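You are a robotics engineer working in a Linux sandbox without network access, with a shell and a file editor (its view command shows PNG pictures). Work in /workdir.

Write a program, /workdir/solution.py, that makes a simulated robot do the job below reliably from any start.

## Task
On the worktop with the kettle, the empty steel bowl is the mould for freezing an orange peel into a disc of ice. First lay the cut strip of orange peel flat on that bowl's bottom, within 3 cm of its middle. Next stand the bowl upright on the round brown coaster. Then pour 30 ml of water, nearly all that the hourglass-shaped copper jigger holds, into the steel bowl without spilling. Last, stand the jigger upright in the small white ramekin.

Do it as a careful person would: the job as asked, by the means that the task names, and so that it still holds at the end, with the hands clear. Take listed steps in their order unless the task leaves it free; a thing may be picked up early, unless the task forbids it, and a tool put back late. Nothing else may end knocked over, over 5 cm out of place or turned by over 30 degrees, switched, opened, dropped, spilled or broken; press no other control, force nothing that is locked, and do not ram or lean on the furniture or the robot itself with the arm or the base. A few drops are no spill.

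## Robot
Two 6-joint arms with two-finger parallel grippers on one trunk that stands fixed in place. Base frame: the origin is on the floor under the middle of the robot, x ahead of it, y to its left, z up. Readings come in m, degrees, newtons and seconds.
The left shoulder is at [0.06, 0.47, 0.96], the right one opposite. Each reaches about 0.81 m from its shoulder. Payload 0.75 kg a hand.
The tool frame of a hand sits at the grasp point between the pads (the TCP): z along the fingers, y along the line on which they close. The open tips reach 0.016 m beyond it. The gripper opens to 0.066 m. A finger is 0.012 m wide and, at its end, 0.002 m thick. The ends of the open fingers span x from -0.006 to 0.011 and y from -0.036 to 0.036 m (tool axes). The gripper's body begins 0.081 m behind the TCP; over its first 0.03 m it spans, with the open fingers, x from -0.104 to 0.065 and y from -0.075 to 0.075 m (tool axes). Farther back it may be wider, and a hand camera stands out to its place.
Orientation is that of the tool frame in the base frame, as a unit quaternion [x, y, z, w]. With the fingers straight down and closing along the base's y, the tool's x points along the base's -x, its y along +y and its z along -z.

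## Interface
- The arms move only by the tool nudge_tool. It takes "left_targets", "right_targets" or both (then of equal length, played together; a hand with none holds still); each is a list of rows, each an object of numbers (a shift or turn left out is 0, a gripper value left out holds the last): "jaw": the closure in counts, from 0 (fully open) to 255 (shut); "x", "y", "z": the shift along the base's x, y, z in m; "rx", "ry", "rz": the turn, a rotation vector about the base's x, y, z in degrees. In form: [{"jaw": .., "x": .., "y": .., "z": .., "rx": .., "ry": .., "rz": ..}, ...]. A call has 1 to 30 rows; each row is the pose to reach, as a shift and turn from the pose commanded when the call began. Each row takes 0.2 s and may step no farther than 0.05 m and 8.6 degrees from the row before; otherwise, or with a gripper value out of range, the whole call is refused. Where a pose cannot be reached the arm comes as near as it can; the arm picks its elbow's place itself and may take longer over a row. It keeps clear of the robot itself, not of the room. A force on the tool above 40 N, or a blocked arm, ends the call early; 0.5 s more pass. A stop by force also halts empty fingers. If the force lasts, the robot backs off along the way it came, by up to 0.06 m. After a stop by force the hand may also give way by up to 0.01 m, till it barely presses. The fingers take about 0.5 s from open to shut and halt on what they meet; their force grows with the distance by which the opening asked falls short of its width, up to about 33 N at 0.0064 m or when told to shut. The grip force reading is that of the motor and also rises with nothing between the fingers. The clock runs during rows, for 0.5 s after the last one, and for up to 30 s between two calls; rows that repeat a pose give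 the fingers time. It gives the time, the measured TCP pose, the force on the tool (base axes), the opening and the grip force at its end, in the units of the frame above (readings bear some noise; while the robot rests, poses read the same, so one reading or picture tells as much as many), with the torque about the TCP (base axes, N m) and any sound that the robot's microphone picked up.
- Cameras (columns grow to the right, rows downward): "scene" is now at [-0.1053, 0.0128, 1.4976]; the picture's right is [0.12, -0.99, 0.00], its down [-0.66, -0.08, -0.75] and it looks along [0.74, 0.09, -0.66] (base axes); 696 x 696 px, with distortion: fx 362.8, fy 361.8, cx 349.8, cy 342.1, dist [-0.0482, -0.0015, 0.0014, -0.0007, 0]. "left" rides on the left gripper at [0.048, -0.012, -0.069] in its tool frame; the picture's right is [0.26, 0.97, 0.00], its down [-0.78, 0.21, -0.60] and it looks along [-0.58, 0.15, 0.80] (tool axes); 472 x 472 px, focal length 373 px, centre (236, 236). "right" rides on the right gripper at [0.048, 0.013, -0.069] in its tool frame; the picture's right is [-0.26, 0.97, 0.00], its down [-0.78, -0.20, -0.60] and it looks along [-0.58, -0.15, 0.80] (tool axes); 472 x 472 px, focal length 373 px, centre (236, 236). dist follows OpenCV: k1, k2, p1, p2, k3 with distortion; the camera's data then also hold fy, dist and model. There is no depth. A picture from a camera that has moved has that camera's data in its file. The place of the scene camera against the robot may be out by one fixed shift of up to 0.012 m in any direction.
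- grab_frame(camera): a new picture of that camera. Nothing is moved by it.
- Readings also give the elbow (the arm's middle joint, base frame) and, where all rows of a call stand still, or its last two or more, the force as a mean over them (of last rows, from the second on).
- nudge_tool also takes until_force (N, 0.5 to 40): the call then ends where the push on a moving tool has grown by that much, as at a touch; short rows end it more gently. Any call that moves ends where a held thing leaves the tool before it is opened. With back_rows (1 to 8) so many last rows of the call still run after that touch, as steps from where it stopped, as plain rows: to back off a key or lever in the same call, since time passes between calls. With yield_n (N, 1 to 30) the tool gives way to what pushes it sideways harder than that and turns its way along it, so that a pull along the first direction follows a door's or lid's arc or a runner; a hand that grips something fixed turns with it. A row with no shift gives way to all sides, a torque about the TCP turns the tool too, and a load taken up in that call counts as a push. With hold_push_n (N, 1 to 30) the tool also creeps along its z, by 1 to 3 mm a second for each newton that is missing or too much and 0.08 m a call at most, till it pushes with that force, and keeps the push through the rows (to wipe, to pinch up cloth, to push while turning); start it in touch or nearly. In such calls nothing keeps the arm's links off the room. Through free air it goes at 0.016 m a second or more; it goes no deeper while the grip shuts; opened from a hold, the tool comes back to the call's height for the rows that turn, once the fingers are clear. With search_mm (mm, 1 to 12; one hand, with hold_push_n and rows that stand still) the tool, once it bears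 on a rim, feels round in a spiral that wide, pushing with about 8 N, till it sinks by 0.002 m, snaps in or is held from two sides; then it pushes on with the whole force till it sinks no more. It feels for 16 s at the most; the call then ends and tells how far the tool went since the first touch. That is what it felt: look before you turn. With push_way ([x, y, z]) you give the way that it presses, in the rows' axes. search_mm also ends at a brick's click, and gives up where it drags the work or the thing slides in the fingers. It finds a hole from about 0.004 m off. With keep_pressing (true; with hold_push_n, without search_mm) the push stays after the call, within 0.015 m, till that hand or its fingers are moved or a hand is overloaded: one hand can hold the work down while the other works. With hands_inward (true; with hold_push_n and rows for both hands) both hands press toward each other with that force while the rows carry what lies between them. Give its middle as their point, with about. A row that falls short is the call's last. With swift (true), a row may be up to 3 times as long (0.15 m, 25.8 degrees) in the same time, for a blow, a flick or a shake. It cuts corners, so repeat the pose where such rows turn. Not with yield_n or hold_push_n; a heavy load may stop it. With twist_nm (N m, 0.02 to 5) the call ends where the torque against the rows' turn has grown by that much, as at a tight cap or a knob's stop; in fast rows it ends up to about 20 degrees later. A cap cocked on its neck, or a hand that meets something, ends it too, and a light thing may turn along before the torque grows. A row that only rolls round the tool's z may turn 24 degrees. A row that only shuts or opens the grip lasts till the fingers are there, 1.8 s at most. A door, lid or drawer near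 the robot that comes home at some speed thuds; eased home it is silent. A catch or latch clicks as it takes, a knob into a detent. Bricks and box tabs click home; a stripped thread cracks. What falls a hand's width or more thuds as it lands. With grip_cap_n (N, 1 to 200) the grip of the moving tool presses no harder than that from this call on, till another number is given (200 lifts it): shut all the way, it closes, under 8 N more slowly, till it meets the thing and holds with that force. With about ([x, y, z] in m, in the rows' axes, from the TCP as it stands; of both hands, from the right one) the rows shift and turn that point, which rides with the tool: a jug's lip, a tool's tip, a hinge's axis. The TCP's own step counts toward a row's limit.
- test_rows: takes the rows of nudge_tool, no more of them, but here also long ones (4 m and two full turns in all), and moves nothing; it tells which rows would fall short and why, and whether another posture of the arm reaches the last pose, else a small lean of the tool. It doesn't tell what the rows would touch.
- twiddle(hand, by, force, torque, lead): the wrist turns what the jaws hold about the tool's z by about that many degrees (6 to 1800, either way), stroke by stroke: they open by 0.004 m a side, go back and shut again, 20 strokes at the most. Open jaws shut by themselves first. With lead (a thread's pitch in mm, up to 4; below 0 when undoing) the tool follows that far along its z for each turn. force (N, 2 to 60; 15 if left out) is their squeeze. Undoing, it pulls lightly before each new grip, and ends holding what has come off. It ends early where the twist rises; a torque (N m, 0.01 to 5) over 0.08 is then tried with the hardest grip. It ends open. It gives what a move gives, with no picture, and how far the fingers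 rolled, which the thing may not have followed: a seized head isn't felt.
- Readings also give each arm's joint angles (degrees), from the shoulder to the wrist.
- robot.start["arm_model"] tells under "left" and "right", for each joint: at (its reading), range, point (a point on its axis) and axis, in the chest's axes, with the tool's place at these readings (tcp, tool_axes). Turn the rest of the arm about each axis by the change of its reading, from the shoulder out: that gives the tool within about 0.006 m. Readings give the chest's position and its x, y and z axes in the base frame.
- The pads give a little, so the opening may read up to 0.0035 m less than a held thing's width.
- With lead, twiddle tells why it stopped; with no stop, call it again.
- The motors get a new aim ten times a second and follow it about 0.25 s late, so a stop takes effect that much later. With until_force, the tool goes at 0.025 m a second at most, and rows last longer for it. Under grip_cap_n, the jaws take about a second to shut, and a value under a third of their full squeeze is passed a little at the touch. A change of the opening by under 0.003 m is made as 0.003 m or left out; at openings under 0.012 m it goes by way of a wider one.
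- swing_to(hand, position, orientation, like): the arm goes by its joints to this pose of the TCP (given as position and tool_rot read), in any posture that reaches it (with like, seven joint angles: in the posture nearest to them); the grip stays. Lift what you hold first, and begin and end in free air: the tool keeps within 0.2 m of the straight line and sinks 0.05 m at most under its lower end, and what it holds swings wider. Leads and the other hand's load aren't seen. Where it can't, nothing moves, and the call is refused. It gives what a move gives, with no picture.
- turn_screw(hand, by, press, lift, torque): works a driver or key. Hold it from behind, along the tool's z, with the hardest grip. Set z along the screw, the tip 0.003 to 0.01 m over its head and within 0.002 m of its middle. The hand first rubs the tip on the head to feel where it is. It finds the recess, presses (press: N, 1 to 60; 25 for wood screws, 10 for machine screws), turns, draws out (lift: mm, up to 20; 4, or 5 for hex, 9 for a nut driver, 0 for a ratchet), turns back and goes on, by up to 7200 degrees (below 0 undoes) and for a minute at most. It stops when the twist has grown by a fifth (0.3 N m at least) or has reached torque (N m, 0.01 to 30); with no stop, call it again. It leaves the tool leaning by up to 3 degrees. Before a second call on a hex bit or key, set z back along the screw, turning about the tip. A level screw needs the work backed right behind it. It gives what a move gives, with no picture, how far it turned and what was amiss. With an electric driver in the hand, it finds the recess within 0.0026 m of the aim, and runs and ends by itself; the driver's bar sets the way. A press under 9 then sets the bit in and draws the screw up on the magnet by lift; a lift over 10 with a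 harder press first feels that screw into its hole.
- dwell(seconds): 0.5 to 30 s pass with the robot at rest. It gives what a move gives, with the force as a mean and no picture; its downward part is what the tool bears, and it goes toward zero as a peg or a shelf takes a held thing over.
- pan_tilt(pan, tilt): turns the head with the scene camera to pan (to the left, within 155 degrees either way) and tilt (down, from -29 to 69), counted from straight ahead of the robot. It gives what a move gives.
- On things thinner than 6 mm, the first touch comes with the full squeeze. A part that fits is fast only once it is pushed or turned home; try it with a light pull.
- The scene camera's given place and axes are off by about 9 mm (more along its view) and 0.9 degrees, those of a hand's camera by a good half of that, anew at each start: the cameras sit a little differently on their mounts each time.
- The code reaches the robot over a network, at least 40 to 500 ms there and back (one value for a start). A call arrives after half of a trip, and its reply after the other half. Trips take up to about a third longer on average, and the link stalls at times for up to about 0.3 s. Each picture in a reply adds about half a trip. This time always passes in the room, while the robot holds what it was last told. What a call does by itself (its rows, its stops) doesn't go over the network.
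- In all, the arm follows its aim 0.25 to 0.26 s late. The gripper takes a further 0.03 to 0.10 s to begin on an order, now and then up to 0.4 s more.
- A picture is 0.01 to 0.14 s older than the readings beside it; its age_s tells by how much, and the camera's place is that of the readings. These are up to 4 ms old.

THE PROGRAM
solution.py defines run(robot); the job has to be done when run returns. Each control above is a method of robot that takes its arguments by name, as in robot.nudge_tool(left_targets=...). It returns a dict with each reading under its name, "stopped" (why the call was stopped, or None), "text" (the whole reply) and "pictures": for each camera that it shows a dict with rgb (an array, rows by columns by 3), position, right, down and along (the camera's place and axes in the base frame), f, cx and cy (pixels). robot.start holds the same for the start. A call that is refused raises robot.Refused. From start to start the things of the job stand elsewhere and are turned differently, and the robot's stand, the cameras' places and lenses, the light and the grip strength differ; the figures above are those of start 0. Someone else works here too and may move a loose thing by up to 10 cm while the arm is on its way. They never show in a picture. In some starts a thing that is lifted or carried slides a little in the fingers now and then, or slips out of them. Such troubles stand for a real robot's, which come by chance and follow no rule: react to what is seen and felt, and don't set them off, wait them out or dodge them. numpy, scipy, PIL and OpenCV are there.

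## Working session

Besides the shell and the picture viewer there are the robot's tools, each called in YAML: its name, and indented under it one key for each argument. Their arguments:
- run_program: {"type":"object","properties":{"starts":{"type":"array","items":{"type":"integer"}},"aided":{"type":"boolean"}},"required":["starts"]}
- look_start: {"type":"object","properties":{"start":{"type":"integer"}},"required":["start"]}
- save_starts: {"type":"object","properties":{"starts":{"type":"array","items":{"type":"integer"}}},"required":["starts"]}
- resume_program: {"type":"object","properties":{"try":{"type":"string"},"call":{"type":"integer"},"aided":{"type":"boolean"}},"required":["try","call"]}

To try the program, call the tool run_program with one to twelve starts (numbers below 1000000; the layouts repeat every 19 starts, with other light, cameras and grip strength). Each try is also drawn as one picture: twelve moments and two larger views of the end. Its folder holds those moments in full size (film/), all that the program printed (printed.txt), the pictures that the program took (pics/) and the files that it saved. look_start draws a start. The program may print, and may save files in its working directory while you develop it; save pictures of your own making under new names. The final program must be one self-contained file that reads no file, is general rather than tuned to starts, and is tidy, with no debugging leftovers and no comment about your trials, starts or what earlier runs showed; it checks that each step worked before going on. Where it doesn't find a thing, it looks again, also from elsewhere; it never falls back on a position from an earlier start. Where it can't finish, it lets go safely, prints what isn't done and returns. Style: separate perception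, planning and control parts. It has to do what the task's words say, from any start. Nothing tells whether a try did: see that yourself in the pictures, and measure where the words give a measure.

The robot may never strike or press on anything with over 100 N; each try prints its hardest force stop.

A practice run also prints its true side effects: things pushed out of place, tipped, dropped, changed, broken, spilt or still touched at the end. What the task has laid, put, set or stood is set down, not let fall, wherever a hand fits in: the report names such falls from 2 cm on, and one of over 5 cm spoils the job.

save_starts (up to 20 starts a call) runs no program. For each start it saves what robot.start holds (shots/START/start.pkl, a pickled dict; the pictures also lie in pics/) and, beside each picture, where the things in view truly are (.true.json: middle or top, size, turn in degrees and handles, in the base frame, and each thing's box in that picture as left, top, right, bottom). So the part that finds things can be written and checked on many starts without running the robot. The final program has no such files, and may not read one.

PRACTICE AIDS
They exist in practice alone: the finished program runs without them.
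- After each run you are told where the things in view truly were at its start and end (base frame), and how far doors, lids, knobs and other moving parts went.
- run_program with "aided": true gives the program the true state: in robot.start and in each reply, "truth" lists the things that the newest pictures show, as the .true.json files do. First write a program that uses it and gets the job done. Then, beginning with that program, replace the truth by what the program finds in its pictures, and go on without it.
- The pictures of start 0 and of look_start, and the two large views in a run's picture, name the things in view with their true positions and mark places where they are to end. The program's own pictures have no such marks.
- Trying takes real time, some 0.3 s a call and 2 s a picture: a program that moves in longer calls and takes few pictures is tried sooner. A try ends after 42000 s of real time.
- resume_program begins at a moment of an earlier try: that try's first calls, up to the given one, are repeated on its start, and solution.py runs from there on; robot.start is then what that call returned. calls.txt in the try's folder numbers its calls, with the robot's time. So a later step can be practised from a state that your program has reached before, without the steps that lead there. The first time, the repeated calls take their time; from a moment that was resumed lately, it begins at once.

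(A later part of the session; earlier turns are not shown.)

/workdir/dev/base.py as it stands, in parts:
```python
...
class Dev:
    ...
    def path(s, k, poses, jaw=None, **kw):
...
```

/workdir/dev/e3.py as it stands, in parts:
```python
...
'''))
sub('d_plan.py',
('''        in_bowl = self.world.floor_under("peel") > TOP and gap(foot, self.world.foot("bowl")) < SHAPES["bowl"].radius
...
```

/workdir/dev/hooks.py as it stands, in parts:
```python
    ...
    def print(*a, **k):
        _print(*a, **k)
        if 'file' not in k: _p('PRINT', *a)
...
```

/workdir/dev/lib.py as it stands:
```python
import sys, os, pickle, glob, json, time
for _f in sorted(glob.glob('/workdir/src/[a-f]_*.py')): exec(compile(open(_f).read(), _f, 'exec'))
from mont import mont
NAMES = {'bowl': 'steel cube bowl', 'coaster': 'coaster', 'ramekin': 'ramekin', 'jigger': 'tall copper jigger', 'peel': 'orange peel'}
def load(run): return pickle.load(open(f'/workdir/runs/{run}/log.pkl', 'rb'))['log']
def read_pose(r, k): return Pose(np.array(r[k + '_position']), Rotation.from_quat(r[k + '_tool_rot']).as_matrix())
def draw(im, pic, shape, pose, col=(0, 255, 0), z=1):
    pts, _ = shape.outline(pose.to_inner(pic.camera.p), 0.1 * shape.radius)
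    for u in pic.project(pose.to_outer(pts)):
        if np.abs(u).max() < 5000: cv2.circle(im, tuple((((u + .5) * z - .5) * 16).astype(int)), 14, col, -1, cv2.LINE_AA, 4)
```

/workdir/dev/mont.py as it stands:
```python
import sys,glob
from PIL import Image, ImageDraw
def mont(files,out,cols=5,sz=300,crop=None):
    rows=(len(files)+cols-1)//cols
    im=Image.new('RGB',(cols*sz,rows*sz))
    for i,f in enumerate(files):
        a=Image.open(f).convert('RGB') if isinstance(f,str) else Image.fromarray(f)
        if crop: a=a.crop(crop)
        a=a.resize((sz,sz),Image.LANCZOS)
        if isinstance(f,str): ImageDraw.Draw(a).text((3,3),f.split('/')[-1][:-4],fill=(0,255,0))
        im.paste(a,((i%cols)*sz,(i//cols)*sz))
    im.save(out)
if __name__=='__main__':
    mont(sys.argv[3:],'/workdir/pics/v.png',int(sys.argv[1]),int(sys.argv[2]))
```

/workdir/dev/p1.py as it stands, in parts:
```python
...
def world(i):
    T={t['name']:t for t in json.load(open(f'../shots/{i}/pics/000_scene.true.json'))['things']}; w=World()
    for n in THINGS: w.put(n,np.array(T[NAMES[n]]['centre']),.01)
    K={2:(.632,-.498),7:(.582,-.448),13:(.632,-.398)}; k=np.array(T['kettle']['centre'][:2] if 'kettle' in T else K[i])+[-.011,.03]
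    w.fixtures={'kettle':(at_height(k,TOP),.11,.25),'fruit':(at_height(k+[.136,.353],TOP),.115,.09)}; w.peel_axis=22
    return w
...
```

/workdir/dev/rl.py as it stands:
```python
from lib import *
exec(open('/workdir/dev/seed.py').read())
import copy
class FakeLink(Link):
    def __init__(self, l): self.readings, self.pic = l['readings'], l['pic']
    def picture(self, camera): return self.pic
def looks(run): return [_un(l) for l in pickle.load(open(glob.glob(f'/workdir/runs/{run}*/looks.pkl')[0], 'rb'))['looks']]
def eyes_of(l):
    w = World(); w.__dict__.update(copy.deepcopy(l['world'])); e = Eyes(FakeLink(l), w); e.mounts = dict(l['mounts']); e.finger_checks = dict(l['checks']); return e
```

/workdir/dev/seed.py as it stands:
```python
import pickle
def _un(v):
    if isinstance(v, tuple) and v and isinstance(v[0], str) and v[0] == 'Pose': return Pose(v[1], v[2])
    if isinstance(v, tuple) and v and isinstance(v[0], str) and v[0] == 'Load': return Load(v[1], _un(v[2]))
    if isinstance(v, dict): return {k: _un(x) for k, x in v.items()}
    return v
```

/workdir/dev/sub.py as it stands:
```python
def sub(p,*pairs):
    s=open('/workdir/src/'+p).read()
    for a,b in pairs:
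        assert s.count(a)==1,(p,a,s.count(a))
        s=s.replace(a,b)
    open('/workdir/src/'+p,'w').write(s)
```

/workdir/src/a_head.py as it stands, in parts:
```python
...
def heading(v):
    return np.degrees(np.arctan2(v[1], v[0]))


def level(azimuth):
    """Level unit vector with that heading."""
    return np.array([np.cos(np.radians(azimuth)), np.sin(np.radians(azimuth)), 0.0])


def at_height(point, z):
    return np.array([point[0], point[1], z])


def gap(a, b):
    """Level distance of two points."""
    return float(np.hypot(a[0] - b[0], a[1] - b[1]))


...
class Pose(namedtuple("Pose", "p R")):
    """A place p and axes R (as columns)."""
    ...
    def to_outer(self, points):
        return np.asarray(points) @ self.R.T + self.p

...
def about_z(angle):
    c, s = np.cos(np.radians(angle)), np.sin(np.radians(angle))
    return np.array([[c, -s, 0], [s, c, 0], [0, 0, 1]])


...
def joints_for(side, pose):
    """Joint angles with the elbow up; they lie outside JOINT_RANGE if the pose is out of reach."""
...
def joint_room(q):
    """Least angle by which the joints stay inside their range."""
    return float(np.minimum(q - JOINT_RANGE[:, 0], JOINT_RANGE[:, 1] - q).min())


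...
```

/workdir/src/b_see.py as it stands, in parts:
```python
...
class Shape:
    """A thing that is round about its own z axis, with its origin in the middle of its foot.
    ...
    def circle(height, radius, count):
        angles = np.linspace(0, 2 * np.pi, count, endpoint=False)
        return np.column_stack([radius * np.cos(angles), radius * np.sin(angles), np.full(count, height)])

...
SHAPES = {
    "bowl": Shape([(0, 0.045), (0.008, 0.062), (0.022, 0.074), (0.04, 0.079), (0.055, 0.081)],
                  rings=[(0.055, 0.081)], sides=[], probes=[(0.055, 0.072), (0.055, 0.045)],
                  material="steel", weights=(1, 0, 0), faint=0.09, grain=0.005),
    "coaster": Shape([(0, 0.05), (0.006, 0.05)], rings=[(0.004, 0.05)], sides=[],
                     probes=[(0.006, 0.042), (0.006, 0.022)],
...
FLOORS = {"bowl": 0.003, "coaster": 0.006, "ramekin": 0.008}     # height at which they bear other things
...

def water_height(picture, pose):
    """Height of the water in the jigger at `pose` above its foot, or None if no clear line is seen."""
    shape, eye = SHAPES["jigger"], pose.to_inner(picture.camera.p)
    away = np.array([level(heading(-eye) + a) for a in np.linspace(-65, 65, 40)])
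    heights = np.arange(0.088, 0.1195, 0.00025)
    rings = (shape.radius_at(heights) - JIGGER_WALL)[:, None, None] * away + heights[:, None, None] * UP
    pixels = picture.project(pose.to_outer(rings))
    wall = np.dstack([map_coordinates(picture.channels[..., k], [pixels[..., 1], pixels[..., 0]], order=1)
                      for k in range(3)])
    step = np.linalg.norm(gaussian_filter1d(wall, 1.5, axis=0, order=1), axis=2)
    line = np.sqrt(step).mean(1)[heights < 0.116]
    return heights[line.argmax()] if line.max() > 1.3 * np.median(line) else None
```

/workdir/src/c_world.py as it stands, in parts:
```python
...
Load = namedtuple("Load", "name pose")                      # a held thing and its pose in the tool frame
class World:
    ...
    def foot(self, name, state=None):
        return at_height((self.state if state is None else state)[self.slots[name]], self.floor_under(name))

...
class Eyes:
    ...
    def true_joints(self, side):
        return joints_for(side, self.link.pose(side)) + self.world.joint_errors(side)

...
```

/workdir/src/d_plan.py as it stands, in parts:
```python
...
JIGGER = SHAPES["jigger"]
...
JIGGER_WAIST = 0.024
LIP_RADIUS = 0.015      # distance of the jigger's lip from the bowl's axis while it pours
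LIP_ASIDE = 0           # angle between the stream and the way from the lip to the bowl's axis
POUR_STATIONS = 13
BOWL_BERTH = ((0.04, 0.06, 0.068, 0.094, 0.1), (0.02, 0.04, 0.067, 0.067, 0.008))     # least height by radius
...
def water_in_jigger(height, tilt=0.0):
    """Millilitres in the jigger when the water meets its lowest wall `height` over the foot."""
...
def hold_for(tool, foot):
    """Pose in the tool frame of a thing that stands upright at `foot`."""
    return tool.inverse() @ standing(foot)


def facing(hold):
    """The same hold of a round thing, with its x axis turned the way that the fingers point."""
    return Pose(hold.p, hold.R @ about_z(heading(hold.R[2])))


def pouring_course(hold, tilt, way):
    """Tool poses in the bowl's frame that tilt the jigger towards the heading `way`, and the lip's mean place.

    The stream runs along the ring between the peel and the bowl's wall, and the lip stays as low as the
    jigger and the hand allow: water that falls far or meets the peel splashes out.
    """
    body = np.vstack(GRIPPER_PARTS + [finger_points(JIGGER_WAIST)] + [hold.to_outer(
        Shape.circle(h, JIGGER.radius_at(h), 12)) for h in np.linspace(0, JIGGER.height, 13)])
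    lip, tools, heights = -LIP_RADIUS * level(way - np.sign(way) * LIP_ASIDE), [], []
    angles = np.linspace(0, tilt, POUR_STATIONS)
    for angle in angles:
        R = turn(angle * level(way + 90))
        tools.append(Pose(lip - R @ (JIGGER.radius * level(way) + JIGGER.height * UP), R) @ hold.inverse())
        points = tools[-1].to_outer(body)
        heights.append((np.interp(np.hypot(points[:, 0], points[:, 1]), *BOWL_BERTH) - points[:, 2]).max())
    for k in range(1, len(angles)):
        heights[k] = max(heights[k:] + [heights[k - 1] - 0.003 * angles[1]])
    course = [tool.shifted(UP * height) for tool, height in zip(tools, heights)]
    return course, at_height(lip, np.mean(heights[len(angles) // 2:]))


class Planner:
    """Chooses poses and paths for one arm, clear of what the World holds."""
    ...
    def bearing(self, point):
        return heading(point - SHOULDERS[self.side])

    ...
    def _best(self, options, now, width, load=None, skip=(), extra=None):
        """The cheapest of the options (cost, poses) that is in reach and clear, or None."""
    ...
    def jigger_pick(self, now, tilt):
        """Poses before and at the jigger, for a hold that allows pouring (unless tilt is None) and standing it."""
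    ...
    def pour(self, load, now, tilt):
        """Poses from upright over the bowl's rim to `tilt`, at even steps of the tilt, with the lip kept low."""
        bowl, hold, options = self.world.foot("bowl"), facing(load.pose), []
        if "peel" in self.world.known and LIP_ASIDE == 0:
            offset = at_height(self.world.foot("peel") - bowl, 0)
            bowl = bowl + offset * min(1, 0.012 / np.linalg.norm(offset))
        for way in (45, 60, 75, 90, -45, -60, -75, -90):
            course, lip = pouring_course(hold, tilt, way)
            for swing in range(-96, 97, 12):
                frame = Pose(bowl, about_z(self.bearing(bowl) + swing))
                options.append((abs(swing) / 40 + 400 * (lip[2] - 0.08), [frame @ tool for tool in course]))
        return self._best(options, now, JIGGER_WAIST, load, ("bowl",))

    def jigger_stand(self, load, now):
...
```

View /workdir/pics/v.png

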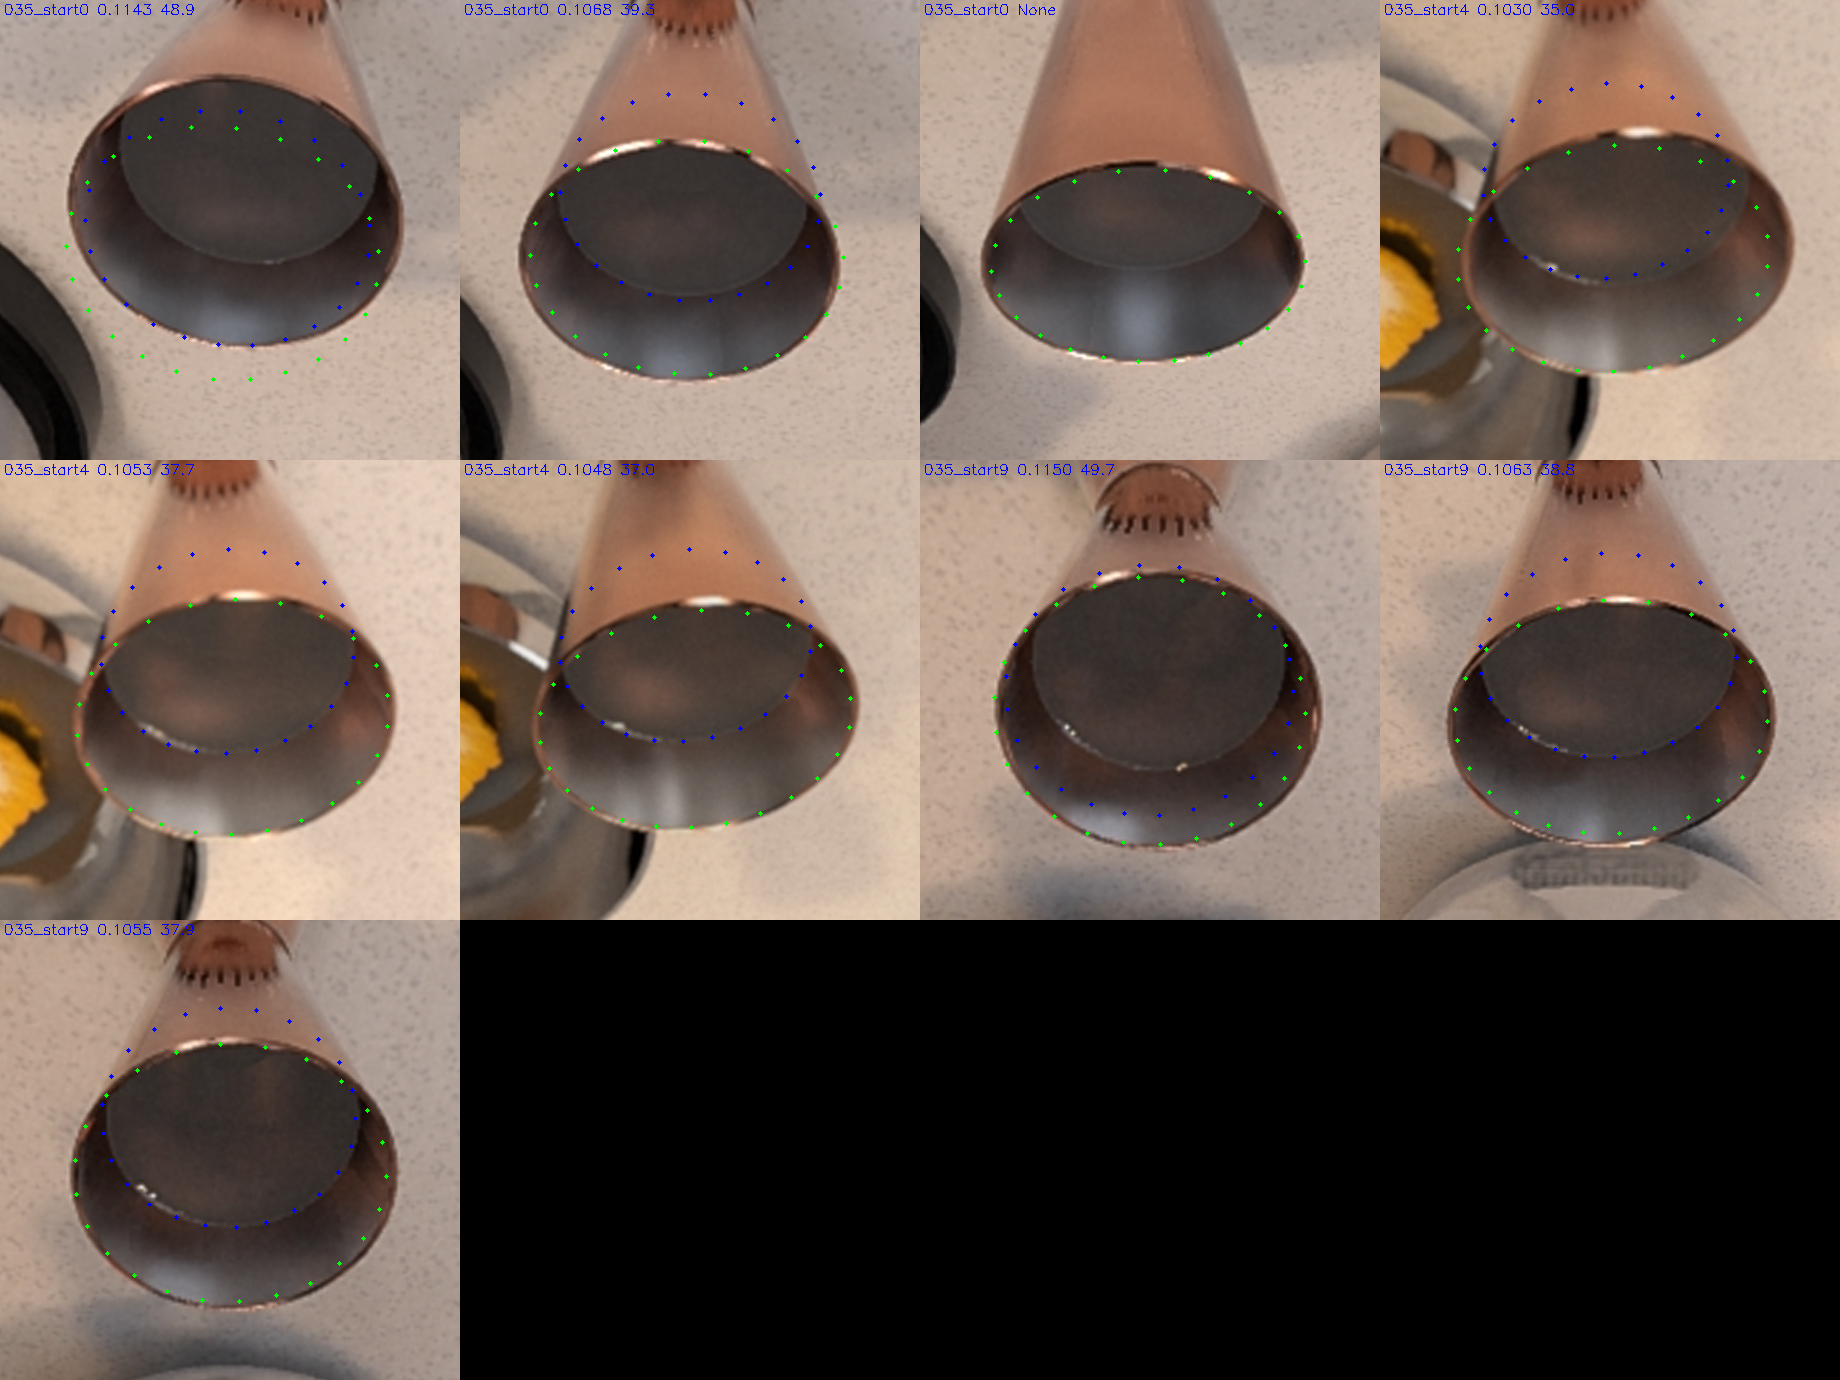

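```bash
cd /workdir; for d in runs/035_start* runs/029_start*; do sed -n '/>> stand_jigger/,$p' $d/dev.txt | grep -m1 "lower" | sed 's/.*lower//' | tr '\n' ' '; done; echo; python3 - <<'E'
import sys; sys.path.insert(0,'/workdir/dev')
from lib import *
for h in (0.096,0.098,0.1,0.102,0.108,0.109,0.11): print(h, water_in_jigger(h))
print(FLOORS, SHAPES['ramekin'].__dict__.keys())
E
grep -n "SHAPES = " -A14 src/b_see.py
```

```text
 True err (1 -1 4)  True err (1 2 1)  True err (1 -0 0)  True err (1 -1 -1)  True err (-1 0 1)  True err (0 3 3)  True err (1 -1 3)  True err (-1 1 2)  True err (1 0 -0)  True err (1 1 2)  True err (-0 1 5)  True err (-0 0 -1)  True err (1 0 15)  True err (1 0 2)  True err (0 0 1)  True err (1 0 1)  True err (0 -0 2)  True err (1 1 2)  True err (0 2 5)  True err (1 -2 0)  True err (2 0 2)  True err (0 -1 3)  True err (-0 0 1) 
0.096 27.697967041741204
0.098 29.678684586291286
0.1 31.735010169937127
0.102 33.86835998821084
0.108 40.74471680612053
0.109 41.962096522858474
0.11 43.20032551822703
{'bowl': 0.003, 'coaster': 0.006, 'ramekin': 0.008} dict_keys(['heights', 'radii', 'rings', 'sides', 'probes', 'material', 'weights', 'faint', 'grain', 'height', 'radius'])
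180:SHAPES = {
181-    "bowl": Shape([(0, 0.045), (0.008, 0.062), (0.022, 0.074), (0.04, 0.079), (0.055, 0.081)],
182-                  rings=[(0.055, 0.081)], sides=[], probes=[(0.055, 0.072), (0.055, 0.045)],
183-                  material="steel", weights=(1, 0, 0), faint=0.09, grain=0.005),
184-    "coaster": Shape([(0, 0.05), (0.006, 0.05)], rings=[(0.004, 0.05)], sides=[],
185-                     probes=[(0.006, 0.042), (0.006, 0.022)],
186-                     material="cork", weights=(0.4, 2, 2), faint=0.15, grain=0.004),
187-    "ramekin": Shape([(0, 0.041), (0.04, 0.0443), (0.046, 0.0448)],
188-                     rings=[(0.046, 0.041), (0.045, 0.0448), (0.001, 0.041)], sides=[(0.006, 0.04)],
189-                     probes=[(0.046, 0.03), (0.02, 0.035)],
190-                     material="china", weights=(1, 0, 0), faint=0.03, grain=0.003),
191-    "jigger": Shape([(0, 0.0195), (0.0467, 0.0107), (0.0507, 0.0107), (0.121, 0.0225)],
192-                    rings=[(0.121, 0.0225), (0, 0.0195)], sides=[(0.003, 0.044), (0.054, 0.119)],
193-                    probes=[(0.012, 0.013), (0.03, 0.01), (0.065, 0.01), (0.085, 0.012)],
194-                    material="copper", weights=(0.6, 2, 2), faint=0.12, grain=0.003),
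```

```bash
cd /workdir/dev; python3 - <<'E'
from sub import sub
sub('b_see.py',
('''def water_height(picture, pose):
    """Height of the water in the jigger at `pose` above its foot, or None if no clear line is seen."""
''', '''def water_height(picture, pose, lowest, highest):
    """Height of the water in the jigger at `pose` above its foot, or None if no clear line is seen in that range."""
'''),
('''    line = np.sqrt(step).mean(1)[heights < 0.116]
    return heights[line.argmax()] if line.max() > 1.3 * np.median(line) else None
''', '''    line = np.sqrt(step).mean(1)
    best = np.where((heights > lowest) & (heights < highest), line, 0).argmax()
    peak = line[best] == line[best - 3:best + 4].max()
    return heights[best] if peak and line[best] > 1.3 * np.median(line) else None
'''))
sub('d_plan.py',
('''LIP_RADIUS = 0.015      # distance of the jigger's lip from the bowl's axis while it pours
LIP_ASIDE = 0           # angle between the stream and the way from the lip to the bowl's axis
''', '''THROW = 0.015           # the stream lands about so far ahead of the jigger's lip
'''),
('''    """Tool poses in the bowl's frame that tilt the jigger towards the heading `way`, and the lip's mean place.

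    The stream runs along the ring between the peel and the bowl's wall, and the lip stays as low as the
    jigger and the hand allow: water that falls far or meets the peel splashes out.
    """
''', '''    """Tool poses in the bowl's frame that tilt the jigger towards the heading `way`, and the lip's mean height.

    The stream lands in the middle, and the lip stays as low as the jigger and the hand allow.
    """
'''),
("-LIP_RADIUS * level(way - np.sign(way) * LIP_ASIDE), [], []", "-THROW * level(way), [], []"),
("    return course, at_height(lip, np.mean(heights[len(angles) // 2:]))", "    return course, np.mean(heights[len(angles) // 2:])"),
('''        """Poses from upright over the bowl's rim to `tilt`, at even steps of the tilt, with the lip kept low."""
        bowl, hold, options = self.world.foot("bowl"), facing(load.pose), []
        if "peel" in self.world.known and LIP_ASIDE == 0:
            offset = at_height(self.world.foot("peel") - bowl, 0)
            bowl = bowl + offset * min(1, 0.012 / np.linalg.norm(offset))
''', '''        """Poses from upright over the bowl to `tilt`, at even steps, that pour into the hollow of the peel."""
        aim, hold, options = self.world.foot("bowl"), facing(load.pose), []
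        if "peel" in self.world.known and gap(self.world.foot("peel"), aim) < 0.03:
            offset = at_height(self.world.foot("peel") - aim, 0)
            aim = aim + offset * 0.012 / max(0.012, np.linalg.norm(offset))
'''),
('''            course, lip = pouring_course(hold, tilt, way)
            for swing in range(-96, 97, 12):
                frame = Pose(bowl, about_z(self.bearing(bowl) + swing))
                options.append((abs(swing) / 40 + 400 * (lip[2] - 0.08), [frame @ tool for tool in course]))
        return self._best(options, now, JIGGER_WAIST, load, ("bowl",))
''', '''            course, fall = pouring_course(hold, tilt, way)
            for swing in range(-96, 97, 8):
                frame = Pose(aim, about_z(self.bearing(aim) + swing))
                options.append((abs(swing) / 40 + 400 * (fall - 0.08), [frame @ tool for tool in course]))
        return self._best(options, now, JIGGER_WAIST, load, ("bowl", "jigger"), self._stretch_cost)

    def _stretch_cost(self, poses):
        """Cost of a nearly straight elbow, at which the joints' friction reads as a force that stops the arm."""
        return 0.5 * max(0, 50 - min(joints_for(self.side, pose)[2] for pose in poses))
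'''),
("for way in (45, 60, 75, 90, -45, -60, -75, -90):", "for way in (30, 45, 60, 75, 90, -30, -45, -60, -75, -90):"),
)
E
cat > t10.py <<'E'
from rl import *
from rl import _un
import time
np.set_printoptions(suppress=True, precision=0, linewidth=200)
for f in sorted(glob.glob('../runs/035*')+glob.glob('../runs/029_start19[7]')+glob.glob('../runs/029_start20[01]')+glob.glob('../runs/026*')):
    L = [_un(l) for l in pickle.load(open(f + '/looks.pkl', 'rb'))['looks']]
    l = [l for l in L if l['wanted']==('jigger',) and l['camera']=='scene' and l['call']>60][0]
    e = eyes_of(l); w = e.world; out = f[-7:] + ' '
    for side in ('right', 'left'):
        P = Planner(w, side); t = time.time(); plan = P.jigger_pick(e.true_joints(side), 75)
        if not plan: out += ' | %s none' % side; continue
        load = Load('jigger', hold_for(plan.poses[-1], w.foot('jigger'))); t1 = time.time(); pour = P.pour(load, joints_for(side, plan.poses[-1]), 75); t2 = time.time()
        q = np.array([joints_for(side, p) for p in pour.poses]); J = [p @ facing(load.pose) for p in pour.poses]
        lips = [s.to_outer(Shape.circle(JIGGER.height, JIGGER.radius, 36))[:, 2].min() - w.foot('bowl')[2] for s in J]
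        way = heading(J[-1].R[:, 2]) - heading(pour.poses[0].R[:, 2])
        out += ' | %s cost %.0f pitch %.0f way %.0f q3 %.0f room %.0f lips %s t %.1f %.1f' % (side, plan.cost, -np.degrees(np.arcsin(plan.poses[-1].R[2, 2])), way, q[:, 2].min(), joint_room(q), np.array(lips[6::2]) * 1000, t1 - t, t2 - t1)
    print(out)
E
python3 t10.py
```

```text
tart101  | right cost 33 pitch 32 way -75 q3 41 room 13 lips [161. 123. 109. 103.] t 1.0 0.2 | left noneTraceback (most recent call last):
  File "/workdir/dev/t10.py", line 7, in <module>
    l = [l for l in L if l['wanted']==('jigger',) and l['camera']=='scene' and l['call']>60][0]
        ~~~~~~~~~~~~~~~~~~~~~~~~~~~~~~~~~~~~~~~~~~~~~~~~~~~~~~~~~~~~~~~~~~~~~~~~~~~~~~~~~~~~^^^
IndexError: list index out of range
```

```bash
cd /workdir/dev; sed -i "s/    l = \[l for l in L if l\['wanted'\]==('jigger',) and l\['camera'\]=='scene' and l\['call'\]>60\]\[0\]/    l = [l for l in L if l['wanted']==('jigger',) and l['camera']=='scene' and l['call']>60]\n    if not l: continue\n    l = l[0]/" t10.py; python3 t10.py
```

```text
tart101  | right cost 33 pitch 32 way -75 q3 41 room 13 lips [161. 123. 109. 103.] t 1.0 0.2 | left none
tart116  | right cost 24 pitch 32 way 30 q3 51 room 22 lips [161. 124.  99.  85.] t 0.6 0.1 | left none
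tart197  | right cost 26 pitch 38 way -60 q3 54 room 13 lips [161. 124. 100.  85.] t 0.8 0.1 | left none
tart200  | right cost 29 pitch 32 way -75 q3 51 room 15 lips [161. 123. 109. 103.] t 0.9 0.2 | left none
tart201  | right cost 34 pitch 26 way -75 q3 44 room 12 lips [161. 123. 106. 104.] t 1.0 0.2 | left none
_start0  | right cost 33 pitch 26 way -75 q3 49 room 10 lips [161. 123. 106. 104.] t 1.0 0.2 | left none
_start1  | right none | left cost 25 pitch 32 way 60 q3 91 room 13 lips [161. 124. 100.  84.] t 0.5 0.1
start13  | right cost 24 pitch 38 way -45 q3 66 room 17 lips [161. 123. 100.  85.] t 0.5 0.1 | left none
start14  | right cost 26 pitch 32 way 30 q3 52 room 24 lips [161. 124.  99.  85.] t 0.6 0.1 | left none
start16  | right cost 25 pitch 38 way 30 q3 59 room 15 lips [161. 124.  99.  84.] t 0.7 0.1 | left cost 30 pitch 32 way 60 q3 101 room 12 lips [161. 124. 100.  84.] t 0.6 0.1
_start2  | right cost 24 pitch 32 way 45 q3 65 room 13 lips [161. 123. 100.  85.] t 0.6 0.1 | left none
_start3  | right cost 29 pitch 26 way -75 q3 51 room 10 lips [161. 123. 106. 104.] t 1.0 0.1 | left none
_start4  | right cost 26 pitch 38 way -45 q3 54 room 26 lips [161. 123. 100.  85.] t 0.7 0.1 | left none
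_start5  | right cost 24 pitch 32 way -30 q3 72 room 11 lips [161. 124.  99.  85.] t 0.6 0.1 | left none
_start6  | right cost 32 pitch 32 way -75 q3 43 room 14 lips [161. 123. 109. 103.] t 1.0 0.1 | left none
_start8  | right cost 28 pitch 32 way -60 q3 58 room 17 lips [161. 124. 100.  84.] t 0.9 0.1 | left none
_start9  | right cost 37 pitch 26 way -75 q3 42 room 8 lips [161. 123. 106. 104.] t 1.0 0.1 | left cost 23 pitch 38 way -30 q3 54 room 15 lips [161. 124.  99.  84.] t 0.5 0.1
```

```bash
cd /workdir; ls; wc -l src/*.py; cat build.sh; cat src/a_head.py
```

```text
build.sh
dev
pics
runs
shots
solution.py
src
start0
summ.py
  193 src/a_head.py
  395 src/b_see.py
  332 src/c_world.py
  332 src/d_plan.py
  162 src/e_arm.py
  452 src/f_job.py
 1866 total
#!/bin/bash
cd /workdir
cat src/[a-f]_*.py > solution.py
[ "$1" = dev ] && cat dev/hooks.py >> solution.py
python3 -c "compile(open('solution.py').read(),'s','exec')"
"""Peel into the steel bowl, bowl onto the coaster, 30 ml from the jigger into the bowl, jigger into the ramekin.

The left hand moves the peel and the bowl; the jigger is worked by the hand that reaches it better.
Lengths are in m, angles in degrees and positions in the base frame, unless a docstring says otherwise.

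Parts:  geometry -> perception (Picture, Shape, World, View, Eyes) -> planning (Planner)
        -> control (Link, Arm) -> the job (Job).
"""
import itertools
from collections import namedtuple

import cv2
import numpy as np
from scipy.ndimage import gaussian_filter1d, map_coordinates, maximum_filter
from scipy.optimize import least_squares
from scipy.spatial.transform import Rotation

TOP = 0.91              # height of the worktop
UP = np.array([0.0, 0.0, 1.0])
OPEN = 0.066            # widest opening of a gripper
TIP = 0.016             # the fingertips reach this far beyond the TCP


class Trouble(Exception):
    """A step cannot be finished."""


class Halted(Trouble):
    """The robot has ended a move early."""


# ======================================================================================================
# Geometry
# ======================================================================================================

def unit(v):
    v = np.asarray(v, float)
    return v / np.maximum(np.linalg.norm(v, axis=-1, keepdims=True), 1e-12)


def turn(rotvec):
    """Rotation matrix of a rotation vector in degrees."""
    return Rotation.from_rotvec(rotvec, degrees=True).as_matrix()


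def rotvec(matrix):
    return Rotation.from_matrix(matrix).as_rotvec(degrees=True)


def heading(v):
    return np.degrees(np.arctan2(v[1], v[0]))


def level(azimuth):
    """Level unit vector with that heading."""
    return np.array([np.cos(np.radians(azimuth)), np.sin(np.radians(azimuth)), 0.0])


def at_height(point, z):
    return np.array([point[0], point[1], z])


def gap(a, b):
    """Level distance of two points."""
    return float(np.hypot(a[0] - b[0], a[1] - b[1]))


def angle_between(a, b):
    return float(np.degrees(np.arccos(np.clip(unit(a) @ unit(b), -1, 1))))


def aligning(a, b):
    """The smallest rotation that takes direction a to direction b."""
    return turn(unit(np.cross(a, b)) * angle_between(a, b))


def pointing(azimuth, pitch):
    """Tool axes with the fingers along `azimuth`, `pitch` below level, and closing level."""
    return about_z(azimuth) @ about_y(90 + pitch)


class Pose(namedtuple("Pose", "p R")):
    """A place p and axes R (as columns)."""

    def __matmul__(self, other):
        return Pose(self.p + self.R @ other.p, self.R @ other.R)

    def inverse(self):
        return Pose(-self.R.T @ self.p, self.R.T)

    def to_outer(self, points):
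        return np.asarray(points) @ self.R.T + self.p

    def to_inner(self, points):
        return (np.asarray(points) - self.p) @ self.R

    def shifted(self, by):
        return Pose(self.p + by, self.R)

    def towards(self, other, part):
        return Pose(self.p + (other.p - self.p) * part, turn(rotvec(other.R @ self.R.T) * part) @ self.R)

    def apart(self, other):
        """Distance and angle to another pose."""
        return np.linalg.norm(other.p - self.p), np.linalg.norm(rotvec(other.R @ self.R.T))


def standing(foot):
    return Pose(np.asarray(foot, float), np.eye(3))


# ======================================================================================================
# The robot's build
# ======================================================================================================

SHOULDERS = {"left": np.array([0.06, 0.47, 0.96]), "right": np.array([0.06, -0.47, 0.96])}
UPPER_ARM, FOREARM, HAND, ELBOW_SET = 0.3059, 0.3, 0.1997, 11.27
JOINT_RANGE = np.array([[-170, 170], [-100, 66], [28, 172], [-168, 168], [13, 123], [-170, 170]])


def about_y(angle):
    c, s = np.cos(np.radians(angle)), np.sin(np.radians(angle))
    return np.array([[c, 0, s], [0, 1, 0], [-s, 0, c]])


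def about_z(angle):
    c, s = np.cos(np.radians(angle)), np.sin(np.radians(angle))
    return np.array([[c, -s, 0], [s, c, 0], [0, 0, 1]])


def arm_chain(side, q):
    """Elbow, wrist and tool pose at the six joint angles q."""
    swing = about_z(q[0])
    forearm = swing @ about_y(q[1] + q[2])
    tool = forearm @ about_z(q[3]) @ about_y(q[4]) @ about_z(q[5])
    elbow = SHOULDERS[side] + UPPER_ARM * (swing @ about_y(q[1] + ELBOW_SET))[:, 2]
    wrist = elbow + FOREARM * forearm[:, 2]
    return elbow, wrist, Pose(wrist + HAND * tool[:, 2], tool)


def tool_pose(side, q):
    return arm_chain(side, q)[2]


def joints_for(side, pose):
    """Joint angles with the elbow up; they lie outside JOINT_RANGE if the pose is out of reach."""
    wrist = pose.p - HAND * pose.R[:, 2] - SHOULDERS[side]
    bend = np.arccos(np.clip((wrist @ wrist - UPPER_ARM ** 2 - FOREARM ** 2) / (2 * UPPER_ARM * FOREARM), -1, 1))
    lean = (np.arctan2(np.hypot(*wrist[:2]), wrist[2])
            - np.arctan2(FOREARM * np.sin(bend), UPPER_ARM + FOREARM * np.cos(bend)))
    swing, lean, bend = heading(wrist), np.degrees(lean), np.degrees(bend)
    rest = (about_z(swing) @ about_y(lean + bend)).T @ pose.R
    roll = heading(rest[:, 2])
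    rest = about_z(-roll) @ rest
    return np.array([swing, lean - ELBOW_SET, bend + ELBOW_SET, roll,
                     heading([rest[2, 2], rest[0, 2]]), heading([rest[1, 1], rest[1, 0]])])


def joint_room(q):
    """Least angle by which the joints stay inside their range."""
    return float(np.minimum(q - JOINT_RANGE[:, 0], JOINT_RANGE[:, 1] - q).min())


def box_points(*ranges):
    return np.array(list(itertools.product(*(np.linspace(a, b, int((b - a) / 0.025) + 2) for a, b in ranges))))


GRIPPER_PARTS = [box_points((-0.03, 0.03), (-0.075, 0.075), (-0.111, -0.081)),      # rail
                 box_points((0.03, 0.068), (-0.033, 0.033), (-0.111, -0.062)),      # camera
                 box_points((-0.104, -0.03), (-0.03, 0.03), (-0.125, -0.081)),      # bracket
                 box_points((-0.04, 0.04), (-0.04, 0.04), (-0.21, -0.111))]         # motor


def finger_corners(width, side):
    """Corners of one finger in the tool frame: four at its tip, then four at its root."""
    inner = side * width / 2
    tip = [(x, inner + side * t, TIP) for x in (0.0075, -0.002) for t in (0, 0.002)]
    root = [(0.0205, inner, -0.05), (0.0205, inner + side * 0.0305, -0.05),
            (-0.0164, inner, -0.05), (-0.0164, inner + side * 0.0305, -0.05)]
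    return np.array(tip + root)


def finger_points(width):
    fingers = [finger_corners(width, side) for side in (-1, 1)]
    return np.vstack([c[:4] + (c[4:] - c[:4]) * part for c in fingers for part in np.linspace(0, 1.25, 8)])


def link_points(start, end):
    """Points that wrap one link of an arm."""
    corners = 0.028 * np.array(list(itertools.product((-1, 1), repeat=3)))
    return (np.linspace(start, end, 7)[:, None] + corners).reshape(-1, 3)
```

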